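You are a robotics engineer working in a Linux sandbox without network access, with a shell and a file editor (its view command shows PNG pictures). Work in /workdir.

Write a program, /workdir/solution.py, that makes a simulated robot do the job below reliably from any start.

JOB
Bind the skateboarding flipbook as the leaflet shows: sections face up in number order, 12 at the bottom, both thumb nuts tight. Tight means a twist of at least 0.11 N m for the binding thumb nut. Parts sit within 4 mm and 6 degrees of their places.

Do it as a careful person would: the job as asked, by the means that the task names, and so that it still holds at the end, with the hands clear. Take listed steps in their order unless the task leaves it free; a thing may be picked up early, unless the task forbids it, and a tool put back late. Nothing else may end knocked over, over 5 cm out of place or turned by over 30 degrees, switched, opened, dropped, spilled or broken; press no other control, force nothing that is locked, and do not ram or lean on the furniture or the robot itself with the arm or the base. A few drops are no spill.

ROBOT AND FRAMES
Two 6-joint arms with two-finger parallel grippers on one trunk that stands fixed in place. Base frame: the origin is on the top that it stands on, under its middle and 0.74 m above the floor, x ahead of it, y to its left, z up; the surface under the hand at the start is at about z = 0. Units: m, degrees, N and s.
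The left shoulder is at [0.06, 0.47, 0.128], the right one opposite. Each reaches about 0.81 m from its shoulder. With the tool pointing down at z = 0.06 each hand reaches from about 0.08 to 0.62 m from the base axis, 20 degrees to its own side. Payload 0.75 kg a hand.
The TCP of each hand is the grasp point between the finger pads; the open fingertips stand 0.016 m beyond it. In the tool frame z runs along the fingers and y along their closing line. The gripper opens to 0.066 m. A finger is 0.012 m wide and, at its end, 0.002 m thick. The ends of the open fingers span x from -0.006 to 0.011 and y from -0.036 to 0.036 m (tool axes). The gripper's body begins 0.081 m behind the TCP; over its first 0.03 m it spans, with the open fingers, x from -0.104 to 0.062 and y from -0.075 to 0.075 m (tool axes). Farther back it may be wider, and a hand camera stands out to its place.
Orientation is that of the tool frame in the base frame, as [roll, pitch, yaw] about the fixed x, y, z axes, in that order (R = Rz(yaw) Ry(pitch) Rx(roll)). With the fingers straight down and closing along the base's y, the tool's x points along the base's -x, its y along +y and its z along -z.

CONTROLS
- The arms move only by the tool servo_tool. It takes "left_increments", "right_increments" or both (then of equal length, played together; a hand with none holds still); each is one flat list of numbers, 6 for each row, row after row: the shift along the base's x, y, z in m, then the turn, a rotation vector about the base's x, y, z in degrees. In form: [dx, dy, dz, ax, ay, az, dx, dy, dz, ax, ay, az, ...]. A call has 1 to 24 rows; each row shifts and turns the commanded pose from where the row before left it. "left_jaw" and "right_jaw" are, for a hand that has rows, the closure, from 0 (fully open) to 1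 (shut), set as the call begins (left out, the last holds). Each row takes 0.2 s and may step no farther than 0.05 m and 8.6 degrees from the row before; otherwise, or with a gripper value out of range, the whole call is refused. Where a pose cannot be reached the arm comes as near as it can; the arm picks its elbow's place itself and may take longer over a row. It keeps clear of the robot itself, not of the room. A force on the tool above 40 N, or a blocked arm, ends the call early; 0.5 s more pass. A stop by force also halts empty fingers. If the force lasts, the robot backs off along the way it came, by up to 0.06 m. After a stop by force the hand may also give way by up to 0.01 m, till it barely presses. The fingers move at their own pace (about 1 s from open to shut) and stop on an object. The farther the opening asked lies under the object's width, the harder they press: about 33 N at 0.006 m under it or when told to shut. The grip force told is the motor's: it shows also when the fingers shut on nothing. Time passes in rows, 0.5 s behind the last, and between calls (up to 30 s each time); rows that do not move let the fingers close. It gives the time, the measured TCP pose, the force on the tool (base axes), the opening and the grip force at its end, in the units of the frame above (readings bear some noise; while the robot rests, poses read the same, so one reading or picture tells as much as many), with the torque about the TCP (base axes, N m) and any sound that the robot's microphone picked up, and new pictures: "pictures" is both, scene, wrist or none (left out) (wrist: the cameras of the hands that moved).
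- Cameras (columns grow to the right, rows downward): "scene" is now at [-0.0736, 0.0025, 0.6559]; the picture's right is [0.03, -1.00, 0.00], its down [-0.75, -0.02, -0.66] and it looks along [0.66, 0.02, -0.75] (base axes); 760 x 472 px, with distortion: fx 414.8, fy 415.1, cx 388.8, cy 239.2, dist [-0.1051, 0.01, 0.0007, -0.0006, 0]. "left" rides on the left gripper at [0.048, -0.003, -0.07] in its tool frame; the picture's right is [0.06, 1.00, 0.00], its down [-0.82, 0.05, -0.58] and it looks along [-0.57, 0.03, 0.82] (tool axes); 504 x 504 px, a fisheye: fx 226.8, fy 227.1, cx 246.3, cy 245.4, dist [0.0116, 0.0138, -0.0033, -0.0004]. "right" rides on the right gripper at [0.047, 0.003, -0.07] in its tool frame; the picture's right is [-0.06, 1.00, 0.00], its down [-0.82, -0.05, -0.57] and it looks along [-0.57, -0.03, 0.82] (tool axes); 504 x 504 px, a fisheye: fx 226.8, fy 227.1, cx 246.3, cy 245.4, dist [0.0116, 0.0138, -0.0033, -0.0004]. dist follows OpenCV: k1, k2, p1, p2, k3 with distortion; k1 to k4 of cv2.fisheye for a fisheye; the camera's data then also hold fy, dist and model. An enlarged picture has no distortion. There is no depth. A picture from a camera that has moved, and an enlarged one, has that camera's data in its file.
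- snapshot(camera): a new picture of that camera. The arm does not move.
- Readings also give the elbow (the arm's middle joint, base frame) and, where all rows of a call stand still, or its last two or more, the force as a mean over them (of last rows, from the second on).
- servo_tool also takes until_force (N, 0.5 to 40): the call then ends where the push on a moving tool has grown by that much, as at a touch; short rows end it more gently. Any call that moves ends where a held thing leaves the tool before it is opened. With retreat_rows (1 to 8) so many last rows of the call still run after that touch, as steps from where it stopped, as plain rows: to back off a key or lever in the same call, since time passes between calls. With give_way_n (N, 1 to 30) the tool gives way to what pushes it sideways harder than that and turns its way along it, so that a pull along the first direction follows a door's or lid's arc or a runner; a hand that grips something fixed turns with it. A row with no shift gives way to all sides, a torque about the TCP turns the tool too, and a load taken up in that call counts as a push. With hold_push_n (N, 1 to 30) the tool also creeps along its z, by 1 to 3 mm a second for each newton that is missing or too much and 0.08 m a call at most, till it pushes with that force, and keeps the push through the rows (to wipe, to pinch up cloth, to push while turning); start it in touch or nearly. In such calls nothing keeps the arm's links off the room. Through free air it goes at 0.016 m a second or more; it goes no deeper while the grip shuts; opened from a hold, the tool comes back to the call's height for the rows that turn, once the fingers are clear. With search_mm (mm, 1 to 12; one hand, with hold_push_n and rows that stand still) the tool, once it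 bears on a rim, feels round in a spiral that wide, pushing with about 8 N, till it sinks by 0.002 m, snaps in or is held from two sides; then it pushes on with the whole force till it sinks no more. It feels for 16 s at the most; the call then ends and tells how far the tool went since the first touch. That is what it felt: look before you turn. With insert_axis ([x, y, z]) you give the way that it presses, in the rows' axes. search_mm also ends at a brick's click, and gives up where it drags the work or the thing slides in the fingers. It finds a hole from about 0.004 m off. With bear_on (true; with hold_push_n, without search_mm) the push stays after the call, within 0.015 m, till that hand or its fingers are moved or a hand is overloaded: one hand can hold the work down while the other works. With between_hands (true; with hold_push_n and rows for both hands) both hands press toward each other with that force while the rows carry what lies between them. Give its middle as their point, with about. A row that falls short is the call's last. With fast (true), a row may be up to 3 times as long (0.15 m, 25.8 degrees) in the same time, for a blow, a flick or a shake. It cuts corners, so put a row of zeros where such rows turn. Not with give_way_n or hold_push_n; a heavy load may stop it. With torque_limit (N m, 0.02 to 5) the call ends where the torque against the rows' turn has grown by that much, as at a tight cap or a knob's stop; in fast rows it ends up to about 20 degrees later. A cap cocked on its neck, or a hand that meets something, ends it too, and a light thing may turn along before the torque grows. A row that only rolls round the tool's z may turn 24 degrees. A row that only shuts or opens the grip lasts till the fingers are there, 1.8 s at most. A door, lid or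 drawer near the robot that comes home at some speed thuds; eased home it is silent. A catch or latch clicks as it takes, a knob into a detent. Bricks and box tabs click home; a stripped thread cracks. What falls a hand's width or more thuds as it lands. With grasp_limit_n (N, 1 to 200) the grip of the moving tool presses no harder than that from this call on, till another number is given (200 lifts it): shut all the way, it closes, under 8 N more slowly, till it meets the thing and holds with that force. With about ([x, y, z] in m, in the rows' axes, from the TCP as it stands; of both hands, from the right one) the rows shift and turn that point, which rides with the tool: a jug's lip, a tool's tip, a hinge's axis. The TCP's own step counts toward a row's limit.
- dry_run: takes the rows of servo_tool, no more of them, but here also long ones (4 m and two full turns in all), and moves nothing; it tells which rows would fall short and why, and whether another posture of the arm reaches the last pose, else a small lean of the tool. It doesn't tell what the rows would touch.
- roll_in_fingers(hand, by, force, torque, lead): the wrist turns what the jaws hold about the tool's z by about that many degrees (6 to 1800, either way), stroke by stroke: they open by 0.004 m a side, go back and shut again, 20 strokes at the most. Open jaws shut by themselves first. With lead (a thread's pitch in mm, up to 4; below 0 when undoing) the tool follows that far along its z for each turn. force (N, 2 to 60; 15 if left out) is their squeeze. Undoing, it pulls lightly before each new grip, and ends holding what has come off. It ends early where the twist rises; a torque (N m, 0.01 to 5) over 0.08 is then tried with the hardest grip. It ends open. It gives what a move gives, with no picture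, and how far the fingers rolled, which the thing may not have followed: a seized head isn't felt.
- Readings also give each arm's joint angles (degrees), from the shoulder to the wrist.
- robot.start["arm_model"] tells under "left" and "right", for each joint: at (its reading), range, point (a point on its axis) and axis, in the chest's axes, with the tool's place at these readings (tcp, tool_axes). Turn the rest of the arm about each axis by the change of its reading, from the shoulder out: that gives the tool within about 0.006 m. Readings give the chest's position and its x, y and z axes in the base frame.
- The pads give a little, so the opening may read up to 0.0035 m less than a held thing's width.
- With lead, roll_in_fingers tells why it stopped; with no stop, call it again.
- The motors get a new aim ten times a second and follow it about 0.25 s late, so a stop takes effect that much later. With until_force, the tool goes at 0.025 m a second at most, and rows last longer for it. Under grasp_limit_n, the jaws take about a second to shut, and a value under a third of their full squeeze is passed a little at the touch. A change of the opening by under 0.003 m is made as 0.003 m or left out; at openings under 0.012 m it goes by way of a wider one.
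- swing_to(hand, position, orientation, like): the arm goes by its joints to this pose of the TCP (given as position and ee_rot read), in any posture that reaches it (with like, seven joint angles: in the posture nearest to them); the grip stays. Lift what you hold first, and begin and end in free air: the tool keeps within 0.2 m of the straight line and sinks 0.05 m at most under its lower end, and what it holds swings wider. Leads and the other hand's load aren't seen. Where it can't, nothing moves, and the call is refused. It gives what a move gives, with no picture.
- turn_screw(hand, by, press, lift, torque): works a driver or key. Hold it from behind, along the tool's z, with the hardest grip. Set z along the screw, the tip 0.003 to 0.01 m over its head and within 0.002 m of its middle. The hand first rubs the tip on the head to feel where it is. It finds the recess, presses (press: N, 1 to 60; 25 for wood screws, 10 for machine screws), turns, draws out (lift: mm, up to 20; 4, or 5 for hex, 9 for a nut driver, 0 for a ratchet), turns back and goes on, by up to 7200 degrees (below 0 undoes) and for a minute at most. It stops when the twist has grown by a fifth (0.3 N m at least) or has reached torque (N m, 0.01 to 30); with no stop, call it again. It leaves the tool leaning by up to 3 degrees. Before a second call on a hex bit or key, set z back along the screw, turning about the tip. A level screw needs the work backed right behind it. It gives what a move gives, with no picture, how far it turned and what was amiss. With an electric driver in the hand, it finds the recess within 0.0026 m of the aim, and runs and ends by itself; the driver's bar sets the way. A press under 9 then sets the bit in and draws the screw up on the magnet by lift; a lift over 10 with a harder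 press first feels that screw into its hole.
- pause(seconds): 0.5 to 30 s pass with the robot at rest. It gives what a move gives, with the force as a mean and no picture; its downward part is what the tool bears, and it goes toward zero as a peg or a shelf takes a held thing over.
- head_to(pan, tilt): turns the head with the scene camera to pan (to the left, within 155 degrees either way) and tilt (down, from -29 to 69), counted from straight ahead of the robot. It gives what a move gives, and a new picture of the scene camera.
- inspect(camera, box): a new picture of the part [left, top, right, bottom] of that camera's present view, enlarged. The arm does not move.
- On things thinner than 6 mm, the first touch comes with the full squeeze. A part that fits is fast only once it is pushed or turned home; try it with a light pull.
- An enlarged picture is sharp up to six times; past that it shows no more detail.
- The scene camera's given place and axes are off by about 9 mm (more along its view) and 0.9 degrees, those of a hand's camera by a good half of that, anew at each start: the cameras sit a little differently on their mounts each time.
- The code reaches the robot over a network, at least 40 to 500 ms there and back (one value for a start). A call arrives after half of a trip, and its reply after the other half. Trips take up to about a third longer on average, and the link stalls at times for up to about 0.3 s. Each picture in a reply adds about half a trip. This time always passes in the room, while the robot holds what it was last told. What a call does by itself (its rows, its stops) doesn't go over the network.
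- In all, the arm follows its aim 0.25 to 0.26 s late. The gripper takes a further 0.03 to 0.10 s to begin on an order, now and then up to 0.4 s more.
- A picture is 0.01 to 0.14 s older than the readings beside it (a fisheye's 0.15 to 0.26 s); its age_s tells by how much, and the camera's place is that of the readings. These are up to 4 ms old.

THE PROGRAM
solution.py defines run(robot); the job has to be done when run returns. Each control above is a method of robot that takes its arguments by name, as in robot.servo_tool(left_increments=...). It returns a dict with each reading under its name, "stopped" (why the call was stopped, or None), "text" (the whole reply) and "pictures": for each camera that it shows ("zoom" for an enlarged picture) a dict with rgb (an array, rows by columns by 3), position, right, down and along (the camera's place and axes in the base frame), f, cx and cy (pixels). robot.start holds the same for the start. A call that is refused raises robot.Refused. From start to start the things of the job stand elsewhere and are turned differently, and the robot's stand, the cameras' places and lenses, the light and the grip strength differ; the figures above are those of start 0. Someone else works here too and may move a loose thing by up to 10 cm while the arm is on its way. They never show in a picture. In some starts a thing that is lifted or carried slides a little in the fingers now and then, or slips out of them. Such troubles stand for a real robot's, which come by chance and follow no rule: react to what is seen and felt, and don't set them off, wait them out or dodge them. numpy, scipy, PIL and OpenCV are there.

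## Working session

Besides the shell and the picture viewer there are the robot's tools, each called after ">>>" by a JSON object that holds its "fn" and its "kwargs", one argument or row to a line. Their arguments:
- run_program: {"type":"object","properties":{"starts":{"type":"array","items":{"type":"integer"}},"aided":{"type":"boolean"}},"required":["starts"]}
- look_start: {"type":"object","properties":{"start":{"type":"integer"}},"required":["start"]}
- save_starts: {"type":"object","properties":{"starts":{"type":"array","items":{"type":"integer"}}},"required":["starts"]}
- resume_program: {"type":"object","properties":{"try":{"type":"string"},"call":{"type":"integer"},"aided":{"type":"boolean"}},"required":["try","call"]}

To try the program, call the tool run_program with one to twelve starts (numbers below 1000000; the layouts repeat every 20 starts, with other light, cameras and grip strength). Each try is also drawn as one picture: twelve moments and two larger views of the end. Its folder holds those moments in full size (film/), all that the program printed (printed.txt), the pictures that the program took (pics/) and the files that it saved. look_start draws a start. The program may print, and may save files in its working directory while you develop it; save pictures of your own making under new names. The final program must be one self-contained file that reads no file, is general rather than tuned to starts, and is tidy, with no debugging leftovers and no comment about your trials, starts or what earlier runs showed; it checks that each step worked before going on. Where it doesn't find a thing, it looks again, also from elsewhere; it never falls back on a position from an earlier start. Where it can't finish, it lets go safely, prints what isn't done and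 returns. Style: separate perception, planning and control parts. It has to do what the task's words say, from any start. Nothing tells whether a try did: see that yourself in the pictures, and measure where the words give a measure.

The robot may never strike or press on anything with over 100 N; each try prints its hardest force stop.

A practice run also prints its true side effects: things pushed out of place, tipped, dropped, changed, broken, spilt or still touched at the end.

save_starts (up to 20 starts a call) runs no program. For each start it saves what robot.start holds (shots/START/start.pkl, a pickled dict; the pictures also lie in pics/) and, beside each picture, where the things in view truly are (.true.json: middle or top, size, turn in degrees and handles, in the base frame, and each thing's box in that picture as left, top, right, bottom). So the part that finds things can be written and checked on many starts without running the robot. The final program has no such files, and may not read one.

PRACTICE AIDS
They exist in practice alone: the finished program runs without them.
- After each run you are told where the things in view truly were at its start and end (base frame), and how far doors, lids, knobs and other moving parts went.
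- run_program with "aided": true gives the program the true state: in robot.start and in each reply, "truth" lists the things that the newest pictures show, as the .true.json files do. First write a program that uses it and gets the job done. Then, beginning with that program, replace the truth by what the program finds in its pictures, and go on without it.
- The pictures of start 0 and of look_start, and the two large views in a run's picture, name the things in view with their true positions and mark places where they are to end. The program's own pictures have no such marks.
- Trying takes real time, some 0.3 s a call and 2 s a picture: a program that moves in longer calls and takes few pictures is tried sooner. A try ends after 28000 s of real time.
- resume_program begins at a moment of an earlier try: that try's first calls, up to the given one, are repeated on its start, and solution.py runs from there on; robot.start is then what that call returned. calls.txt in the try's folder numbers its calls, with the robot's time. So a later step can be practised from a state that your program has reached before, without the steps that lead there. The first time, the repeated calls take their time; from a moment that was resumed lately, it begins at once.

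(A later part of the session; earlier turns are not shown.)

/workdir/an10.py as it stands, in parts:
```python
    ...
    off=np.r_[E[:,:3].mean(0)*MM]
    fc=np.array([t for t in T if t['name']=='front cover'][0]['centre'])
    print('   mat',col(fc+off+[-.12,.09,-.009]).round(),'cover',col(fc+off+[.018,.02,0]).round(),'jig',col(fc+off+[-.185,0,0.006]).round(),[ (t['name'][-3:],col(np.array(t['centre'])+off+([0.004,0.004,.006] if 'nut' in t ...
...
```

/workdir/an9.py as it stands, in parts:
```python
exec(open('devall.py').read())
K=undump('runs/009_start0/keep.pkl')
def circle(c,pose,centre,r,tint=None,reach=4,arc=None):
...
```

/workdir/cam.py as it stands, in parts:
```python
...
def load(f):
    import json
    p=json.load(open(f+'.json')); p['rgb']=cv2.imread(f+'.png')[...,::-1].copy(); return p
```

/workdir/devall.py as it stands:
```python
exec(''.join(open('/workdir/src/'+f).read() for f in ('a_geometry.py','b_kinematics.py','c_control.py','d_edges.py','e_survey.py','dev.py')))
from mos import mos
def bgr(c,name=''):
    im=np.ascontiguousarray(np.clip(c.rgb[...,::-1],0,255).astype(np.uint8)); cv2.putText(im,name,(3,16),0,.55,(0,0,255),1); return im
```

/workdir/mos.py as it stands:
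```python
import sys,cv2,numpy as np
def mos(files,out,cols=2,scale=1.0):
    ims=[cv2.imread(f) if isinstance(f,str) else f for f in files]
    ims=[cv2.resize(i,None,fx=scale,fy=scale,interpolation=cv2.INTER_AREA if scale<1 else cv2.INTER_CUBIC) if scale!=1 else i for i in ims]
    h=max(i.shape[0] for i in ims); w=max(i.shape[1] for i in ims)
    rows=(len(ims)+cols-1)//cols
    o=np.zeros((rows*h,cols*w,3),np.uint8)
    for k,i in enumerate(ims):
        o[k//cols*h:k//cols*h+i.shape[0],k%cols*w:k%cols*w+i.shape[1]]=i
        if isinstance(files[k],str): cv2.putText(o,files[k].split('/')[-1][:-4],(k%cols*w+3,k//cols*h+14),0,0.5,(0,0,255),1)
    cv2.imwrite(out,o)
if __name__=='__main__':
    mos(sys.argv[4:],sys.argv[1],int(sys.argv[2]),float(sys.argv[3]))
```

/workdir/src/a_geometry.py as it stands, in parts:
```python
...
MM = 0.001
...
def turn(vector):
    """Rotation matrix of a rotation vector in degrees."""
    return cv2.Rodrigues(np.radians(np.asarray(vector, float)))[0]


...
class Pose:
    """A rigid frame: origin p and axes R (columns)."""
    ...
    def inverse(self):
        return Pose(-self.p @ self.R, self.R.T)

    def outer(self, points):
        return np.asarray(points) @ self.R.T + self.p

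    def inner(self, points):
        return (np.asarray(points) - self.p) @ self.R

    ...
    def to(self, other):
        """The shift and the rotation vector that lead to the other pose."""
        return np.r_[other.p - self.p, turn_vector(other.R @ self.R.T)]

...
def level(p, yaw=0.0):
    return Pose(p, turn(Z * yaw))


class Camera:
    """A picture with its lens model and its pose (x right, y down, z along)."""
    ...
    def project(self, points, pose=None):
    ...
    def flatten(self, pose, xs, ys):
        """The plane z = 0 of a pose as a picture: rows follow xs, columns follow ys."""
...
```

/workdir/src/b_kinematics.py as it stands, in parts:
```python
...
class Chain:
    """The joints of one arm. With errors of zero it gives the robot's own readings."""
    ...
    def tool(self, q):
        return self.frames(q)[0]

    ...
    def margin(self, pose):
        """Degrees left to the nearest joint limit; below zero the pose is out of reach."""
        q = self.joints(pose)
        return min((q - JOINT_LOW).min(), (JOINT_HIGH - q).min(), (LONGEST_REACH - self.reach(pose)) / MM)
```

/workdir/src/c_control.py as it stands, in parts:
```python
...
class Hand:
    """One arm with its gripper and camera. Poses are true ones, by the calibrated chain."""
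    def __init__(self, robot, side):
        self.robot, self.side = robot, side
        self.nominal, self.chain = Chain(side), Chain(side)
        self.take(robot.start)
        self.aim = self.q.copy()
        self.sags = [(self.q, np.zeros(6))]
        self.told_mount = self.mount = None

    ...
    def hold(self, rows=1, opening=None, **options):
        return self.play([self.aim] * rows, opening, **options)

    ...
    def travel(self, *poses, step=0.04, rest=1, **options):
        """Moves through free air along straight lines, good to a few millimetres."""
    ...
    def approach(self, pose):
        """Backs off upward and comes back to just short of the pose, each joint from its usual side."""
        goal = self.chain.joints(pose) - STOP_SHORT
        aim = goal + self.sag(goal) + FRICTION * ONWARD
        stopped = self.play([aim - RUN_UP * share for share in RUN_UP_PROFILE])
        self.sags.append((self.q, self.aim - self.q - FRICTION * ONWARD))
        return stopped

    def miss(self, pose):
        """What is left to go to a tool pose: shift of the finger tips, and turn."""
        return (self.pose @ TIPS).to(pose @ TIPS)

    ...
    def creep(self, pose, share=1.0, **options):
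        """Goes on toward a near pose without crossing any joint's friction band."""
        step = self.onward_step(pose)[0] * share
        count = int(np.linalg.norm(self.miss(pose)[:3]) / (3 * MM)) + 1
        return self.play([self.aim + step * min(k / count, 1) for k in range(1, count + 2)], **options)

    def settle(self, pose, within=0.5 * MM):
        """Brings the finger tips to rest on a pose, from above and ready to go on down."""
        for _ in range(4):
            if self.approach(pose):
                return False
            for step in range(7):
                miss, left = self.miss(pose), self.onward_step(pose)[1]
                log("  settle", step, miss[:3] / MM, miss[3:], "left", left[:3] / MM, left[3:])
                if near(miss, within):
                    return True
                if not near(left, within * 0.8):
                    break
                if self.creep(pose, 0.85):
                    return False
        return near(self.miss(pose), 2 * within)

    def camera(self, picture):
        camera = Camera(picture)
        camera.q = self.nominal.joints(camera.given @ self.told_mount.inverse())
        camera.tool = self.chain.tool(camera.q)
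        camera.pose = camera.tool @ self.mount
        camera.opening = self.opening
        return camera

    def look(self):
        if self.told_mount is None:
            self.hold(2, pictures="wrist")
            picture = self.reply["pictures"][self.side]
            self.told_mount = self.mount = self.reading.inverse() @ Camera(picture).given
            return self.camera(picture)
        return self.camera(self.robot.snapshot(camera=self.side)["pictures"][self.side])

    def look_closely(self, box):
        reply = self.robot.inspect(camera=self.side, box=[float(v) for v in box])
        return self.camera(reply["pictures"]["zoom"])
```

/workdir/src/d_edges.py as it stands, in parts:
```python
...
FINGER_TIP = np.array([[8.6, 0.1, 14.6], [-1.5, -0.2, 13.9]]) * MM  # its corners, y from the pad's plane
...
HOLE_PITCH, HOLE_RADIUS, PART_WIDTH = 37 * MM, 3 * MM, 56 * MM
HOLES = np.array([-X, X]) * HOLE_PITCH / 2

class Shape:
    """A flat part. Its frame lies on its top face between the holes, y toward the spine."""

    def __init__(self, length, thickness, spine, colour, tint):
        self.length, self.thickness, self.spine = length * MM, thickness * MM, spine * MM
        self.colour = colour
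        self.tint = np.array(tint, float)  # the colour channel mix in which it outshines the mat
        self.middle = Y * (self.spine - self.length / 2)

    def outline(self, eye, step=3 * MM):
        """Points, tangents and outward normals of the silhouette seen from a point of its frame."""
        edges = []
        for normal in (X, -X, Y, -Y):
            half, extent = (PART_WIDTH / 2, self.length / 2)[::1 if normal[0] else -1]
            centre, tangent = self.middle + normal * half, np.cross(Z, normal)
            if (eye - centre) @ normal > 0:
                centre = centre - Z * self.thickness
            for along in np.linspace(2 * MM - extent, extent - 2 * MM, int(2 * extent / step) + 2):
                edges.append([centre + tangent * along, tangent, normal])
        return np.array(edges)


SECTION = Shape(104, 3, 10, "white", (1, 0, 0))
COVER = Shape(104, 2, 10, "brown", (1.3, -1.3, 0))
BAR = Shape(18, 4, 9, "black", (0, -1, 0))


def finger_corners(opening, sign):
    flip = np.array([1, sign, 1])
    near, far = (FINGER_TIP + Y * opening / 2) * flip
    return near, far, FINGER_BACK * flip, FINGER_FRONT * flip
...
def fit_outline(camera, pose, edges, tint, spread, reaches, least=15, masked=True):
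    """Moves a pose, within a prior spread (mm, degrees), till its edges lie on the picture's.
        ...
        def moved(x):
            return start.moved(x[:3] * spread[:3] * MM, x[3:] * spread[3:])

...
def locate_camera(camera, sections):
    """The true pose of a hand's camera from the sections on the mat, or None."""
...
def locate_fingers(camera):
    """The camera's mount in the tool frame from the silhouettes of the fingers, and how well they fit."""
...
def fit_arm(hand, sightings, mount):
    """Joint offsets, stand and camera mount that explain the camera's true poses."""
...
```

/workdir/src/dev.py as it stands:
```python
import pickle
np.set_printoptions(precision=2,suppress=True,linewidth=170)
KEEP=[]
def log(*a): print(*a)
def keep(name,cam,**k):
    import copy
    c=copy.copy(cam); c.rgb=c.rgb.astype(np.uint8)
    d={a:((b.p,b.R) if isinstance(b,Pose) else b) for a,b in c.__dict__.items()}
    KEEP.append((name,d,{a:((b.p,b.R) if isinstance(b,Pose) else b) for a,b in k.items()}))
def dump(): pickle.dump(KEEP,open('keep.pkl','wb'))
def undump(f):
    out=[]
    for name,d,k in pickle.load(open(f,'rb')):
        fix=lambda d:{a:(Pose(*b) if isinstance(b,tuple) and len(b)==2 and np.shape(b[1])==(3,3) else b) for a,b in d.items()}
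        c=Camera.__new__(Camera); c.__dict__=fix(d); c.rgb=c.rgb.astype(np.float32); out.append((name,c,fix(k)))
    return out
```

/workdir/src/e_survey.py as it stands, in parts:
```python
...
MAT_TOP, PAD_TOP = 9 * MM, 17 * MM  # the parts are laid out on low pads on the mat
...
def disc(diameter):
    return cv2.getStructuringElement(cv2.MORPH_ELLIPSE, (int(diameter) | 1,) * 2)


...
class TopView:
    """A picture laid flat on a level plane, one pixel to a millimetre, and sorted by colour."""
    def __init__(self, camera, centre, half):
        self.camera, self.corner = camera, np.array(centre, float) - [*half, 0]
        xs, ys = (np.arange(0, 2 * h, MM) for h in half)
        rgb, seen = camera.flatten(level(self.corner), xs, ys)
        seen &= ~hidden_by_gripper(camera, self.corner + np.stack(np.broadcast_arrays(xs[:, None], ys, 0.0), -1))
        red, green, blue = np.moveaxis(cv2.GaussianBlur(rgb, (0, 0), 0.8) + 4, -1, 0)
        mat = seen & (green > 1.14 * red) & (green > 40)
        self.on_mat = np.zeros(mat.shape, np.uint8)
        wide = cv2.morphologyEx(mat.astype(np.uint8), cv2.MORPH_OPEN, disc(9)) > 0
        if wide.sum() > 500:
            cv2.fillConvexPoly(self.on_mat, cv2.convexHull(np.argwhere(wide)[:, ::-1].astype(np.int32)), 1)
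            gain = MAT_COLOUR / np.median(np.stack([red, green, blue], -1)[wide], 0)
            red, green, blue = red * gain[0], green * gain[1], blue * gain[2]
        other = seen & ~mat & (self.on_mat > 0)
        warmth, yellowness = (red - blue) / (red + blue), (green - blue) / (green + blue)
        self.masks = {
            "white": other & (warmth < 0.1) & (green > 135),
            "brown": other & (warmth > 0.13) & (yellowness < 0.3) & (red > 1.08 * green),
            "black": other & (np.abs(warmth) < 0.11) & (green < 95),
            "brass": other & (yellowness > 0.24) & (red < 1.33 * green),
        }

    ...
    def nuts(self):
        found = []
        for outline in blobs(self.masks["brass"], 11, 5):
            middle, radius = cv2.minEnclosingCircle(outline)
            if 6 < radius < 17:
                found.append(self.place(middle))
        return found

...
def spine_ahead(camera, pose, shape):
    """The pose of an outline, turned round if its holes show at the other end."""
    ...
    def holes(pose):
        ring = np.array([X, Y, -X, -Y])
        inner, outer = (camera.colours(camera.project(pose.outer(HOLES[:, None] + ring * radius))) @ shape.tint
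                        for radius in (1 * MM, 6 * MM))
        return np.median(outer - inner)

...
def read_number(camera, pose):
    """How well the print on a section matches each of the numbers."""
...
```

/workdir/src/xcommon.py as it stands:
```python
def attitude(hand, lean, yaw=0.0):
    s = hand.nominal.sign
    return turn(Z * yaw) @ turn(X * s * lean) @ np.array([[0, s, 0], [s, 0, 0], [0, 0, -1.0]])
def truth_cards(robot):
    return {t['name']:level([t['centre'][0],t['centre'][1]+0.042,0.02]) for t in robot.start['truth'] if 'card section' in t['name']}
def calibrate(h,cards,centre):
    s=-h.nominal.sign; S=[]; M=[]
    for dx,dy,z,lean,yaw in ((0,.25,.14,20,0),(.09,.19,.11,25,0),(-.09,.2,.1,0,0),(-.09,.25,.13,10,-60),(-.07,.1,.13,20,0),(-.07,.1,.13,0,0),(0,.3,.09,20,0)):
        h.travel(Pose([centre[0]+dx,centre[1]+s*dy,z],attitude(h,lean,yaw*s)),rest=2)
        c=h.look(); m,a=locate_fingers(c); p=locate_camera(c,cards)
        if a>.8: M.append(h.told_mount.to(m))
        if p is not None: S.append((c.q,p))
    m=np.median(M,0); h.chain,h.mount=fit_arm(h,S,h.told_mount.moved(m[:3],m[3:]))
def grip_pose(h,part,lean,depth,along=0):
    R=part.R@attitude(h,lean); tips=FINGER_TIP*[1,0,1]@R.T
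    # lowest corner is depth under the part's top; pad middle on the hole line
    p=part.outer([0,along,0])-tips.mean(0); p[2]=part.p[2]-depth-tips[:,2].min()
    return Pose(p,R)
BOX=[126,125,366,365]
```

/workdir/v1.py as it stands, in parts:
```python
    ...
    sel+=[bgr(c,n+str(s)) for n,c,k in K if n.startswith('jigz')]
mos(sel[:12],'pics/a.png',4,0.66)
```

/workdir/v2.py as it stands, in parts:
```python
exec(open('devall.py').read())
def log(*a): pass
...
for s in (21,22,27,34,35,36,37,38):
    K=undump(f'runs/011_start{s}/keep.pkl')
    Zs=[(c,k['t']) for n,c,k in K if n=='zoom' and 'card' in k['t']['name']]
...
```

```bash
cd /workdir; cat > src/f_close.py <<'E'
# ---------------------------------------------------------------- perception: close views

POST_TOP, POST_RADIUS, POST_CHAMFER = 68 * MM, 2.5 * MM, 1 * MM
BRASS_TINT = np.array([0, 1.0, -1.2])


def brassiness(rgb):
    return np.log((rgb[..., 1] + 10) / (rgb[..., 2] + 10))


def circle_edges(centre, radius, angles):
    normals = np.stack([np.cos(angles), np.sin(angles), 0 * angles], -1)
    return np.stack([centre + normals * radius, np.cross(Z, normals), normals], 1)


def find_posts(camera, guess, reach):
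    """The pose midway between the posts' tips, searched within reach of a guess, or None."""
    pitch = 0.25 * MM
    xs, ys = (np.arange(-half, half, pitch) for half in (HOLE_PITCH / 2 + reach + 6 * MM, reach + 6 * MM))
    shade = brassiness(camera.flatten(guess, xs, ys)[0])
    radius = np.hypot(*np.mgrid[-18:19, -18:19]) * pitch
    spot, ring = radius < 2.3 * MM, (radius > 3 * MM) & (radius < 4.5 * MM)
    response = cv2.filter2D(shade, -1, spot / spot.sum() - ring / ring.sum())
    rows, columns = np.nonzero((response == cv2.dilate(response, disc(17))) & (response > 0.12))
    peaks, strength = np.stack([xs[rows], ys[columns], 0 * xs[rows]], -1), response[rows, columns]
    apart = peaks[None] - peaks[:, None]
    paired = (np.abs(apart[..., 0] - HOLE_PITCH) < 3.5 * MM) & (np.abs(apart[..., 1]) < 5 * MM)
    if not paired.any():
        return None
    first, second = np.unravel_index((paired * np.minimum(strength[None], strength[:, None])).argmax(), paired.shape)
    way = apart[first, second]
    pose = guess @ level((peaks[first] + peaks[second]) / 2, np.degrees(np.arctan2(way[1], way[0])))
    pose.p = camera.pose.p + (pose.p - camera.pose.p) * HOLE_PITCH / np.linalg.norm(way)
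    away = HOLES - pose.inner(camera.pose.p)
    edges = np.vstack([circle_edges(hole - Z * POST_CHAMFER, POST_RADIUS, np.arctan2(y, x) + np.radians(np.linspace(-100, 100, 21)))
                       for hole, (x, y, _) in zip(HOLES, away)])
    scale = camera.f[0] * MM / np.linalg.norm(away[0])
    pose, agreed = fit_outline(camera, pose, edges, BRASS_TINT, [2, 2, 4, 0.01, 0.01, 3], (1.2 * scale, 0.6 * scale, 0.6 * scale), 4)
    log("  posts", np.minimum(strength[first], strength[second]).round(2), round(agreed, 2))
    camera.edges = pose.outer(edges[:, 0])
    return pose if agreed > 0.4 else None
E
sed -i "s/'e_survey.py','dev.py'/'e_survey.py','f_close.py','dev.py'/" devall.py
cat > v3.py <<'E'
exec(open('devall.py').read())
sel=[]
def show(c,p,n):
    for h in HOLES:
        u=c.project(p.outer(h)); M=np.array([[5,0,100-5*u[0]],[0,5,100-5*u[1]]])
        im=cv2.warpAffine(bgr(c),M,(200,200),flags=cv2.INTER_CUBIC)
        for e in c.project(c.edges):
            cv2.circle(im,tuple(int(v) for v in (M@np.r_[e,1])*16),16,(255,0,0),-1,cv2.LINE_AA,4)
        cv2.circle(im,(100,100),2,(0,0,255),-1)
        cv2.putText(im,n,(3,14),0,.45,(255,255,255),1)
        sel.append(im)
K=undump('runs/009_start0/keep.pkl')
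for n,c,k in K:
    if n in('besidez',):
        p=find_posts(c,level([.31,-.008,.068]),12*MM); print(n,p.p/MM,p.yaw); show(c,p,n)
for s in (21,22,27,34,35,36,37,38):
    K=undump(f'runs/011_start{s}/keep.pkl')
    fc=[t for t in K[0][2]['truth'] if t['name']=='front cover'][0]['centre']
    for n,c,k in K:
        if n.startswith('jigz'):
            g=level([fc[0]-.185,fc[1]+.042,.068])
            p=find_posts(c,g,32*MM)
            if p is None: print(n,s,'none'); continue
            print(n,s,(p.p-g.p)/MM,p.yaw); show(c,p,n+str(s))
mos(sel,'pics/a.png',8,.85)
E
python3 v3.py
```

```text
  posts 0.38 0.6
besidez [311.13  -7.86  60.69] 2.7095932836662504
  posts 0.55 1.0
besidez [309.74  -7.52  67.2 ] -0.22613125867045689
  posts 0.54 0.98
besidez [310.08  -7.45  67.21] -0.04517428072509508
  posts 0.31 0.95
jigzleft 21 [-1.31 -0.18 -4.  ] 1.6032838070014508
jigzright 21 none
  posts 0.35 0.95
jigzleft 22 [-0.24  0.85 -0.21] -0.8222529585328654
  posts 0.4 0.98
jigzright 22 [ 0.24 -2.08 -1.98] -0.6027527773602231
  posts 0.42 1.0
jigzleft 27 [-3.41 -8.4  -5.75] -3.0634345641697123
  posts 0.47 0.93
jigzright 27 [-2.36 -3.11 -9.4 ] -1.221823233628525
  posts 0.39 0.98
jigzleft 34 [ 0.29 -1.05 -5.86] -2.569126482445324
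  posts 0.26 0.69
jigzright 34 [ 5.3  -0.98 -6.09] -0.50974090327289
jigzleft 35 none
  posts 0.33 0.6
jigzright 35 [ 0.03  7.95 -2.59] -2.064333562930657
jigzleft 36 none
jigzright 36 none
  posts 0.37 0.9
jigzleft 37 [-1.08  9.28  8.06] 0.7979939877286801
  posts 0.45 0.98
jigzright 37 [-3.62 -7.18  0.83] 2.6236292873441025
jigzleft 38 none
jigzright 38 none
```

View /workdir/pics/a.png

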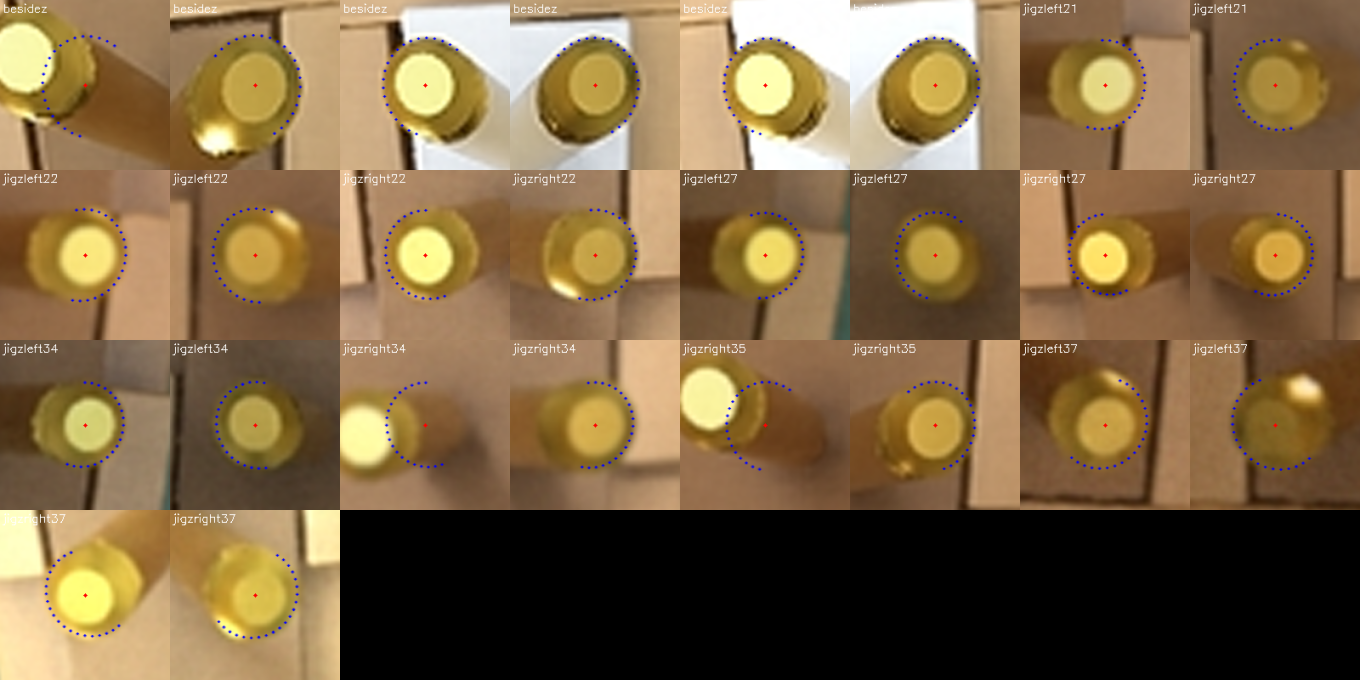

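```bash
cd /workdir; python3 - <<'E'
s=open('src/f_close.py').read()
s=s.replace("BRASS_TINT = np.array([0, 1.0, -1.2])","BRASS_TINT = np.array([-0.5, 1.3, -0.8])")
s=s.replace("""    return np.log((rgb[..., 1] + 10) / (rgb[..., 2] + 10))
""","""    logs = np.log(rgb + 10)
    return np.minimum(logs @ [-0.7, 1, -0.3], logs @ [0, 0.6, -0.6] - 0.15)
""")
s=s.replace("response > 0.12","response > 0.05")
open('src/f_close.py','w').write(s)
E
python3 v3.py
```

```text
  posts 0.15 1.0
besidez [309.72  -8.07  67.22] 0.03047912646139461
  posts 0.22 1.0
besidez [309.75  -7.52  66.94] -0.18427041481531187
  posts 0.2 1.0
besidez [310.1   -7.46  66.99] 0.009468940946086399
  posts 0.18 1.0
jigzleft 21 [-1.23 -0.18 -4.22] 1.6203255876524578
  posts 0.11 1.0
jigzright 21 [-2.75  5.42 -5.2 ] 3.371403872366201
  posts 0.19 0.98
jigzleft 22 [-0.15  0.83 -0.73] -0.804008255865646
  posts 0.17 1.0
jigzright 22 [ 0.27 -2.09 -2.49] -0.633741847346119
  posts 0.2 0.98
jigzleft 27 [-3.31 -8.38 -6.33] -2.9631064159048646
  posts 0.19 0.9
jigzright 27 [ -2.23  -3.2  -10.56] -0.8906481253205312
  posts 0.19 1.0
jigzleft 34 [ 0.44 -1.05 -6.36] -2.5879953722774998
  posts 0.16 1.0
jigzright 34 [ 3.04 -0.98  4.11] -0.033749728218280164
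  posts 0.19 1.0
jigzleft 35 [ -2.18   2.74 -10.28] -1.0525324399659226
  posts 0.18 1.0
jigzright 35 [-1.54  7.99  6.8 ] -4.565383007634734
jigzleft 36 none
jigzright 36 none
  posts 0.18 0.98
jigzleft 37 [-1.06  9.29  7.85] 0.847952244201398
  posts 0.18 1.0
jigzright 37 [-3.57 -7.22  0.35] 2.497152480634129
jigzleft 38 none
  posts 0.14 1.0
jigzright 38 [-2.57 -0.66 -5.92] -1.0306258022196855
```

View /workdir/pics/a.png

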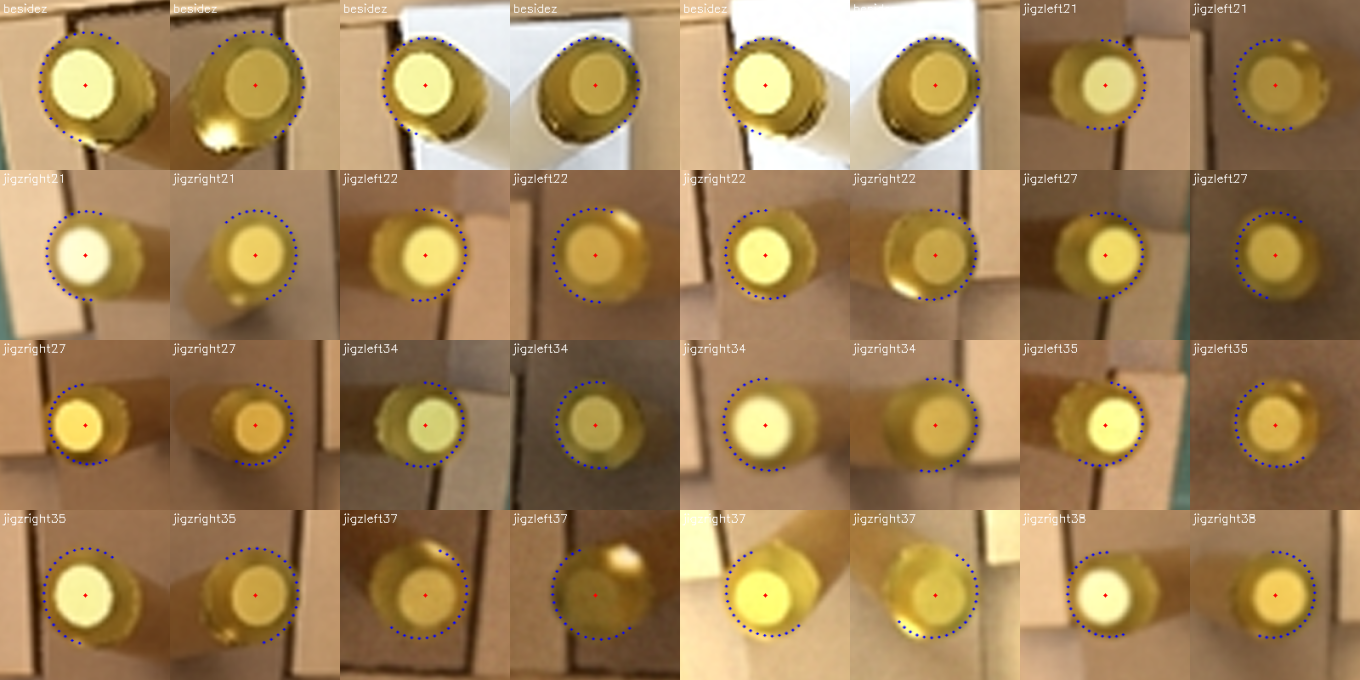

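```bash
cd /workdir; cat > v4.py <<'E'
exec(open('devall.py').read()); exec(open('src/xcommon.py').read())
import json,glob
for s in range(20):
    T={}
    for f in glob.glob(f'shots/{s}/pics/*.true.json'):
        for t in json.load(open(f))['things']: T[(t['name'],tuple(t['centre']))]=t
    T=list(T.values())
    g=lambda n:[t for t in T if t['name']==n]
    if not g('front cover') or not g('spine bar'): print(s,'missing'); continue
    fc=np.array(g('front cover')[0]['centre']); bar=np.array(g('spine bar')[0]['centre']); nuts=[np.array(t['centre']) for t in g('binding thumb nut')]
    posts=fc+[-.185,.042,0]
    fing=[c+X*sx*.034 for c in (bar,fc+Y*.042) for sx in (-1,1)]
    d=[min(np.linalg.norm((n-f)[:2]) for n in nuts) for f in fing] if nuts else []
    out=[]
    for n in nuts:
        m=[]
        for side in('left','right'):
            class H: nominal=Chain(side)
            m.append(round(H.nominal.margin(Pose([*n[:2],.03],attitude(H,0)))))
        out.append(((n-posts)[:2]/MM).round().tolist()+m)
    m=[]
    for side in('left','right'):
        class H: nominal=Chain(side)
        m.append([round(H.nominal.margin(Pose([posts[0]+dx,posts[1],.095],attitude(H,0)))) for dx in(-.0185,.0185)])
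    print(s,'posts',(posts[:2]/MM).round(),m,'bar',((bar-posts)[:2]/MM).round(),g('spine bar')[0]['yaw'],'finger-nut',np.round(np.array(d)/MM),'nuts',out)
E
python3 v4.py
```

```text
0 posts [310.  -8.] [[21, 24], [22, 25]] bar [100.  13.] -90.0 finger-nut [ 86.  79.  75. 126.] nuts [[109.0, -62.0, -58, 27], [34.0, -134.0, -84, 36]]
1 posts [310.  -8.] [[21, 24], [22, 25]] bar [100.  13.] -90.0 finger-nut [ 47.  73.  81. 146.] nuts [[77.0, -33.0, -17, 27], [60.0, -129.0, -91, 38]]
2 posts [310.  42.] [[23, 27], [12, -4]] bar [100.  13.] -90.0 finger-nut [ 38.  76.  87. 153.] nuts [[68.0, -25.0, 23, 7], [62.0, -64.0, 7, 25]]
3 posts [310.  -8.] [[21, 24], [22, 25]] bar [100.  13.] -90.0 finger-nut [ 69.  69.  69. 128.] nuts [[100.0, -47.0, -41, 26], [56.0, -67.0, -35, 33]]
4 posts [310.  -8.] [[21, 24], [22, 25]] bar [100.  13.] -90.0 finger-nut [ 90.  83.  78. 128.] nuts [[109.0, -66.0, -62, 28], [49.0, -128.0, -85, 37]]
5 posts [310.  -8.] [[21, 24], [22, 25]] bar [100.  13.] -90.0 finger-nut [ 72.  80.  81. 139.] nuts [[91.0, -55.0, -43, 29], [77.0, -101.0, -75, 37]]
6 posts [310.  -8.] [[21, 24], [22, 25]] bar [100.  13.] -90.0 finger-nut [ 33.  76.  88. 155.] nuts [[65.0, -20.0, 0, 26], [23.0, -164.0, -107, 37]]
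7 posts [210.  42.] [[12, 16], [9, 13]] bar [100.  13.] -90.0 finger-nut [ 40.  62.  71. 132.] nuts [[84.0, -23.0, 22, 21], [122.0, -89.0, 5, 28]]
8 posts [260.  42.] [[18, 22], [15, 17]] bar [100.  13.] -90.0 finger-nut [122. 131. 127. 172.] nuts [[85.0, -108.0, -18, 30], [17.0, -129.0, -8, 25]]
9 posts [310.  -8.] [[21, 24], [22, 25]] bar [100.  13.] -90.0 finger-nut [ 39.  69.  79. 145.] nuts [[76.0, -25.0, -10, 25], [129.0, -148.0, -141, 37]]
10 posts [310.  -8.] [[21, 24], [22, 25]] bar [100.  13.] -90.0 finger-nut [ 67.  93.  98. 159.] nuts [[69.0, -54.0, -31, 31], [128.0, -193.0, -179, 42]]
11 posts [310.  -8.] [[21, 24], [22, 25]] bar [100.  13.] -90.0 finger-nut [ 95.  73.  63. 107.] nuts [[131.0, -60.0, -69, 23], [58.0, -82.0, -49, 34]]
12 posts [260.  -8.] [[16, 20], [16, 20]] bar [100.  13.] -90.0 finger-nut [ 84. 114. 118. 177.] nuts [[57.0, -71.0, -17, 28], [27.0, -122.0, -52, 29]]
13 posts [310.  -8.] [[21, 24], [22, 25]] bar [100.  13.] -90.0 finger-nut [ 61.  76.  80. 141.] nuts [[85.0, -45.0, -31, 28], [45.0, -135.0, -90, 37]]
14 posts [210.  42.] [[12, 16], [9, 13]] bar [100.  13.] -90.0 finger-nut [ 48.  67.  74. 139.] nuts [[84.0, -31.0, 22, 21], [76.0, -79.0, 19, 23]]
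15 posts [260. -58.] [[14, 3], [19, 23]] bar [100.  13.] -90.0 finger-nut [ 69.  69.  69. 128.] nuts [[100.0, -47.0, -59, 34], [88.0, -84.0, -86, 36]]
16 posts [260.  92.] [[21, 25], [-16, -28]] bar [100.  13.] -90.0 finger-nut [ 35.  97.  91. 123.] nuts [[40.0, 36.0, 30, -54], [134.0, -89.0, 15, 10]]
17 posts [310.  92.] [[26, 30], [-32, -47]] bar [100.  13.] -90.0 finger-nut [ 69.  43.  41. 102.] nuts [[121.0, -28.0, 24, -60], [120.0, -86.0, -4, -13]]
18 posts [310. -58.] [[-2, -17], [24, 28]] bar [100.  13.] -90.0 finger-nut [ 93.  89.  85. 134.] nuts [[105.0, -71.0, -106, 36], [55.0, -122.0, -127, 41]]
19 posts [260.  42.] [[18, 22], [15, 17]] bar [100.  13.] -90.0 finger-nut [ 87.  66.  59. 108.] nuts [[124.0, -52.0, 10, 21], [84.0, -98.0, -8, 29]]
```

```bash
cd /workdir; python3 - <<'E'
s=open('src/d_edges.py').read()
s=s.replace('''        return np.array(edges)


SECTION =''','''        return np.array(edges)

    def rims(self, eye):
        """The same for the silhouettes of the two holes."""
        edges = np.vstack([circle_edges(hole, HOLE_RADIUS, np.linspace(0, 2 * np.pi, 16, endpoint=False)) for hole in HOLES])
        edges[:, 2] *= -1
        edges[((eye - edges[:, 0]) * edges[:, 2]).sum(1) > 0, 0, 2] -= self.thickness
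        return edges


SECTION =''')
s=s.replace('''class Shape:''','''def circle_edges(centre, radius, angles):
    normals = np.stack([np.cos(angles), np.sin(angles), 0 * angles], -1)
    return np.stack([centre + normals * radius, np.cross(Z, normals), normals], 1)


class Shape:''')
open('src/d_edges.py','w').write(s)
s=open('src/f_close.py').read()
a=s.index('def circle_edges'); b=s.index('def find_posts')
s=s[:a]+s[b:]
s=s.replace("    camera.edges = pose.outer(edges[:, 0])\n","")
s+='''

def fit_lying(camera, pose, shape):
    """A part that lies about level near a pose, or None."""
    pose, agreed = fit_outline(camera, pose, shape.outline(pose.inner(camera.pose.p)), shape.tint,
                               [6, 6, 3, 0.1, 0.1, 3], (16, 10, 6, 3, 3), 15)
    log("  lying", round(agreed, 2))
    return level(pose.p, pose.yaw) if agreed > 0.7 else None


def fit_held(camera, held, shape):
    """The pose of a part in the tool frame, from near a guess, or None."""
    pose = camera.tool @ held
    eye = pose.inner(camera.pose.p)
    pose, _ = fit_outline(camera, pose, shape.outline(eye, 2 * MM), None, [3] * 6, (10, 5), 10)
    pose, agreed = fit_outline(camera, pose, np.vstack([shape.outline(eye, 2 * MM), shape.rims(eye)]), None, [2] * 6, (4, 3), 10)
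    log("  held", round(agreed, 2), held.to(camera.tool.inverse() @ pose) / [MM, MM, MM, 1, 1, 1])
    return camera.tool.inverse() @ pose if agreed > 0.5 else None
'''
open('src/f_close.py','w').write(s)

s=open('src/e_survey.py').read()
s=s.replace("""            cv2.fillConvexPoly(self.on_mat, cv2.convexHull(np.argwhere(wide)[:, ::-1].astype(np.int32)), 1)
""","""            border = cv2.boxPoints(cv2.minAreaRect(np.argwhere(wide)[:, ::-1].astype(np.int32)))
            cv2.fillConvexPoly(self.on_mat, np.int32(border), 1)
""")
s=s.rstrip()+'''


class Head:
    """The scene camera, which looks over the whole mat."""

    SEEMING_TOP = PAD_TOP - 2 * MM  # their shaded sides make the sections seem smaller, and so lower

    def __init__(self, robot):
        self.robot, self.correction, self.wide = robot, Pose(), None

    def camera(self, picture):
        camera = Camera(picture)
        camera.pose = self.correction @ camera.given
        return camera

    def overview(self, pan=0, tilt=55):
        self.wide = self.camera(self.robot.head_to(pan=pan, tilt=tilt)["pictures"]["scene"])
        return TopView(self.wide, [0.38, 0, PAD_TOP + 3 * MM], (0.3, 0.56))

    def look_closely(self, point):
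        half = np.array([1, 0.62]) * max(63, self.wide.f[0] * 0.085 / np.linalg.norm(point - self.wide.pose.p))
        middle = np.clip(self.wide.project(point), half, self.wide.rgb.shape[1::-1] - half)
        box = np.r_[middle - half, middle + half].tolist()
        return self.camera(self.robot.inspect(camera="scene", box=box)["pictures"]["zoom"])

    @staticmethod
    def measure(camera, pose, shape, height_spread):
        edges = shape.outline(pose.inner(camera.pose.p))
        pose, agreed = fit_outline(camera, pose, edges, shape.tint, [15, 15, height_spread, 0.02, 0.02, 3], (20, 12, 6, 3, 3), 15)
        return spine_ahead(camera, level(pose.p, pose.yaw), shape), agreed

    def straighten(self, cameras, poses):
        """Corrects the camera's height and tilt so that these sections come to lie on their pads."""
        points = np.array([self.measure(c, p, SECTION, 15)[0].outer(SECTION.middle) for c, p in zip(cameras, poses)])
        middle = points.mean(0)
        terms = np.c_[np.ones(len(points)), points[:, :2] - middle[:2]]
        height, rise_x, rise_y = least_squares(lambda x: (terms @ x - points[:, 2]) / MM, [middle[2], 0, 0], loss="soft_l1").x
        plane = Pose([*middle[:2], height], turn(np.degrees([rise_y, -rise_x, 0])))
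        change = Pose([*middle[:2], self.SEEMING_TOP]) @ plane.inverse()
        self.correction = change @ self.correction
        for camera in cameras + [self.wide]:
            camera.pose = self.correction @ camera.given
        return TopView(self.wide, [0.38, 0, PAD_TOP + 3 * MM], (0.3, 0.56))
'''
open('src/e_survey.py','w').write(s)

s=open('src/c_control.py').read()
s=s.replace('''            self.told_mount = self.mount = self.reading.inverse() @ Camera(picture).given
''','''            self.lens = Camera(picture)
            self.told_mount = self.mount = self.reading.inverse() @ self.lens.given
''').replace("self.told_mount = self.mount = None","self.lens = self.told_mount = self.mount = None")
s=s.replace('''    def look_closely(self, box):
        reply = self.robot.inspect(camera=self.side, box=[float(v) for v in box])
        return self.camera(reply["pictures"]["zoom"])
''','''    def look_closely(self, point, half=120):
        """An enlarged picture round a point, of twice so many of the camera's pixels across."""
        middle = np.clip(self.lens.project(point, self.pose @ self.mount), half, len(self.lens.rgb) - half)
        reply = self.robot.inspect(camera=self.side, box=np.r_[middle - half, middle + half].tolist())
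        return self.camera(reply["pictures"]["zoom"])
''')
s=s.replace('''                log("  settle", step, miss[:3] / MM, miss[3:], "left", left[:3] / MM, left[3:])\n''','')
open('src/c_control.py','w').write(s)
E
cat > src/x4.py <<'E'
WORDS='one two three four five six seven eight nine ten eleven twelve'.split()
def attitude(hand, lean, yaw=0.0):
    s = hand.nominal.sign
    return turn(Z * yaw) @ turn(X * s * lean) @ np.array([[0, s, 0], [s, 0, 0], [0, 0, -1.0]])
def calibrate(h,cards,centre):
    s=-h.nominal.sign; S=[]; M=[]
    for dx,dy,z,lean,yaw in ((0,.3,.09,20,0),(0,.25,.14,20,0),(.09,.19,.11,25,0),(-.09,.25,.13,10,-60),(-.09,.2,.1,0,0),(-.07,.1,.13,0,0),(-.07,.1,.13,20,0)):
        h.travel(Pose([centre[0]+dx,centre[1]+s*dy,z],attitude(h,lean,yaw*s)),rest=2)
        c=h.look(); m,a=locate_fingers(c); p=locate_camera(c,cards)
        if a>.8: M.append(h.told_mount.to(m))
        if p is not None: S.append((c.q,p))
    m=np.median(M,0); h.chain,h.mount=fit_arm(h,S,h.told_mount.moved(m[:3],m[3:]))
def grip_pose(h,part,lean,depth,along=0):
    R=part.R@attitude(h,lean); tips=FINGER_TIP*[1,0,1]@R.T
    p=part.outer([0,along,0])-tips.mean(0); p[2]=part.p[2]-depth-tips[:,2].min()
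    return Pose(p,R)
def park(h): h.travel(h.pose.moved(Z*max(0,.13-h.pose.p[2])),Pose([.28,-.36*h.nominal.sign,.22],attitude(h,10)))
SEEN={}
def watch(robot):
    for name in ('servo_tool','snapshot','inspect','head_to','roll_in_fingers','pause'):
        def wrap(f,name=name):
            def g(**k):
                r=f(**k); watch.n+=1
                t=r.get('text','')
                for line in t.split('\n'):
                    if 'sound' in line.lower() or 'heard' in line.lower(): log('SOUND',watch.n,line[:200])
                if r.get('stopped'): log('STOPPED',watch.n,r['stopped'])
                for t in r.get('truth') or []:
                    if 'nut' in t['name']: continue
                    o=SEEN.get(t['name'])
                    if o is not None and t['name']!=watch.held and np.linalg.norm(np.array(o['centre'])-t['centre'])>.0025: log('MOVED',watch.n,t['name'],o['centre'],t['centre'],t['yaw'],t['tilt'])
                    SEEN[t['name']]=t
                return r
            return g
        setattr(robot,name,wrap(getattr(robot,name)))
    watch.n=0; watch.held=None
def tr(name):
    t=SEEN.get(name); return t and (t['centre'],t['yaw'],t['tilt'],t['foot_top_z'])
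def run(robot):
    try: main(robot)
    finally: dump()
def main(robot):
    watch(robot)
    H={s:Hand(robot,s) for s in ('left','right')}
    for h in H.values(): park(h)
    head=Head(robot); view=head.overview(); rough=view.parts(SECTION)
    cams=[head.look_closely(p.outer(SECTION.middle)) for p in rough]
    view=head.straighten(cams,rough); R=view.parts(SECTION)
    poses=[head.measure(c,min(R,key=lambda q:np.linalg.norm(q.p-p.p)),SECTION,.01)[0] for c,p in zip(cams,rough)]
    sc=np.array([read_number(c,p) for c,p in zip(cams,poses)]); r,k=linear_sum_assignment(-sc); log('numbers',len(poses),sc[r,k].min())
    parts={'card section '+WORDS[n]:(SECTION,poses[i]) for n,i in sorted(zip(k,r),reverse=True)}
    for name,shape in (('front cover',COVER),('spine bar',BAR)):
        p=view.parts(shape)[0]; p.p[2]=PAD_TOP+shape.thickness; p,a=head.measure(head.look_closely(p.outer(shape.middle)),p,shape,.01); parts[name]=(shape,p); log(name,p.p,p.yaw,a)
    jig=view.jig(); nuts=view.nuts(); log('jig',jig.p,jig.yaw,nuts)
    centre=np.mean([p.outer(SECTION.middle) for p in poses],0); POSTS={}
    for s,h in H.items():
        calibrate(h,poses,centre)
        g=level([*jig.outer(Y*.042)[:2],POST_TOP],np.median([p.yaw for p in poses]))
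        h.travel(grip_pose(h,g.moved([0,-.02,.025]),20,.007),rest=2)
        c=h.look_closely(g.p); POSTS[s]=find_posts(c,g,.02); log('posts',s,g.to(POSTS[s])/[MM,MM,MM,1,1,1]); park(h)
    last=None; stack=.0245
    for name,(shape,part) in parts.items():
        h=max(H.values(),key=lambda h:min(h.chain.margin(grip_pose(h,part,20,.006).moved(Z*.06)),h.chain.margin(grip_pose(h,POSTS[h.side],20,-.02))))
        if last not in (None,h): park(last)
        last=h; log('==',name,h.side,watch.n,h.reply['clock'])
        depth=6*MM
        g=grip_pose(h,part,20,depth)
        h.travel(g.moved(Z*.09),g.moved(Z*.035),rest=2)
        c=h.look(); p=fit_lying(c,part,shape)
        if shape is not SECTION or p is None: keep('hover',c,part=part)
        if p is None: log('NOT THERE',tr(name)); return
        log('card',part.to(p)/[MM,MM,MM,1,1,1],shape is SECTION and (read_number(c,p).argmax()+1,read_number(c,p).max().round(2))); part=p
        g=grip_pose(h,part,20,depth); watch.held=name
        h.settle(g.moved(Z*.009),1.2*MM); h.creep(g); log('down',h.miss(g)/[MM,MM,MM,1,1,1])
        h.hold(6,opening=0,grasp_limit_n=15); held=h.pose.inverse()@part; log('grip',h.opening,h.reply[h.side+'_gripper_force'])
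        def target(dy,dz): 
            P=POSTS[h.side]; return level(P.outer([0,dy,shape.thickness+dz]),P.yaw)@held.inverse()
        h.travel(g.moved(Z*.075),target(-.022,.03))
        for attempt in range(4):
            h.travel(target(-.022,.02),rest=0); h.approach(target(-.022,.003))
            c=h.look_closely((h.pose@held).p); keep('beside',c,held=held,name=name)
            new=fit_held(c,held,shape)
            if new is None: log('LOST',h.opening,tr(name)); keep('lost',h.look()); return
            held=new; p=find_posts(c,POSTS[h.side],.006)
            if p is not None: log('posts',POSTS[h.side].to(p)/[MM,MM,MM,1,1,1],p.p/MM); POSTS[h.side]=p
            h.travel(target(0,.012),rest=0)
            ok=h.settle(target(0,.003)); m0=h.miss(target(0,.003)); h.creep(target(0,-.004)); m=h.miss(target(0,-.004))
            log('on',ok,m0[:3]/MM,m/[MM,MM,MM,1,1,1],h.reply[h.side+'_contact_force'])
            c=h.look_closely((h.pose@held).p); keep('on',c,held=held,name=name,posts=POSTS[h.side])
            new=fit_held(c,held,shape); p=find_posts(c,POSTS[h.side],.004)
            if new is None: log('LOST',h.opening,tr(name)); keep('lost',h.look()); return
            w=c.tool@new; sunk=POSTS[h.side].p[2]-(w.outer(HOLES)[:,2]-shape.thickness)
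            log('sunk',sunk/MM,p and w.to(p)/[MM,MM,MM,1,1,1],tr(name))
            if sunk.min()>.002: break
            held=new; log('RETRY')
        else: return
        lowest=(h.pose.outer(FINGER_TIP*[1,0,1]))[:,2].min(); way=lowest-max(.031,stack+.001)
        if way>0: h.creep(h.pose.moved(-Z*way)); log('low',h.pose.outer(FINGER_TIP*[1,0,1])[:,2].min(),h.reply[h.side+'_contact_force'])
        h.hold(4,opening=.066); h.travel(target(0,.04),rest=2); c=h.look(); keep('done',h.look_closely(POSTS[h.side].p),name=name); log('done',tr(name))
        stack+=shape.thickness-(.0003 if shape is SECTION else 0); watch.held=None
    park(last); log('end',watch.n,last.reply['clock'])
E
sed -i 's/^def keep(name,cam,\*\*k):/def keep(name,cam,\/,**k):/' src/dev.py
cat > mk.sh <<'E'
#!/bin/bash
cd /workdir/src && cat a_geometry.py b_kinematics.py c_control.py d_edges.py e_survey.py f_close.py "$@" > ../solution.py
E
./mk.sh dev.py x4.py; python3 -c "import solution"; cat runs/011_start21/calls.txt | head -5
```

```text
1 3.5 s servo_tool
2 7.1 s servo_tool
3 8.4 s head_to
4 8.8 s inspect
5 9.2 s inspect
```

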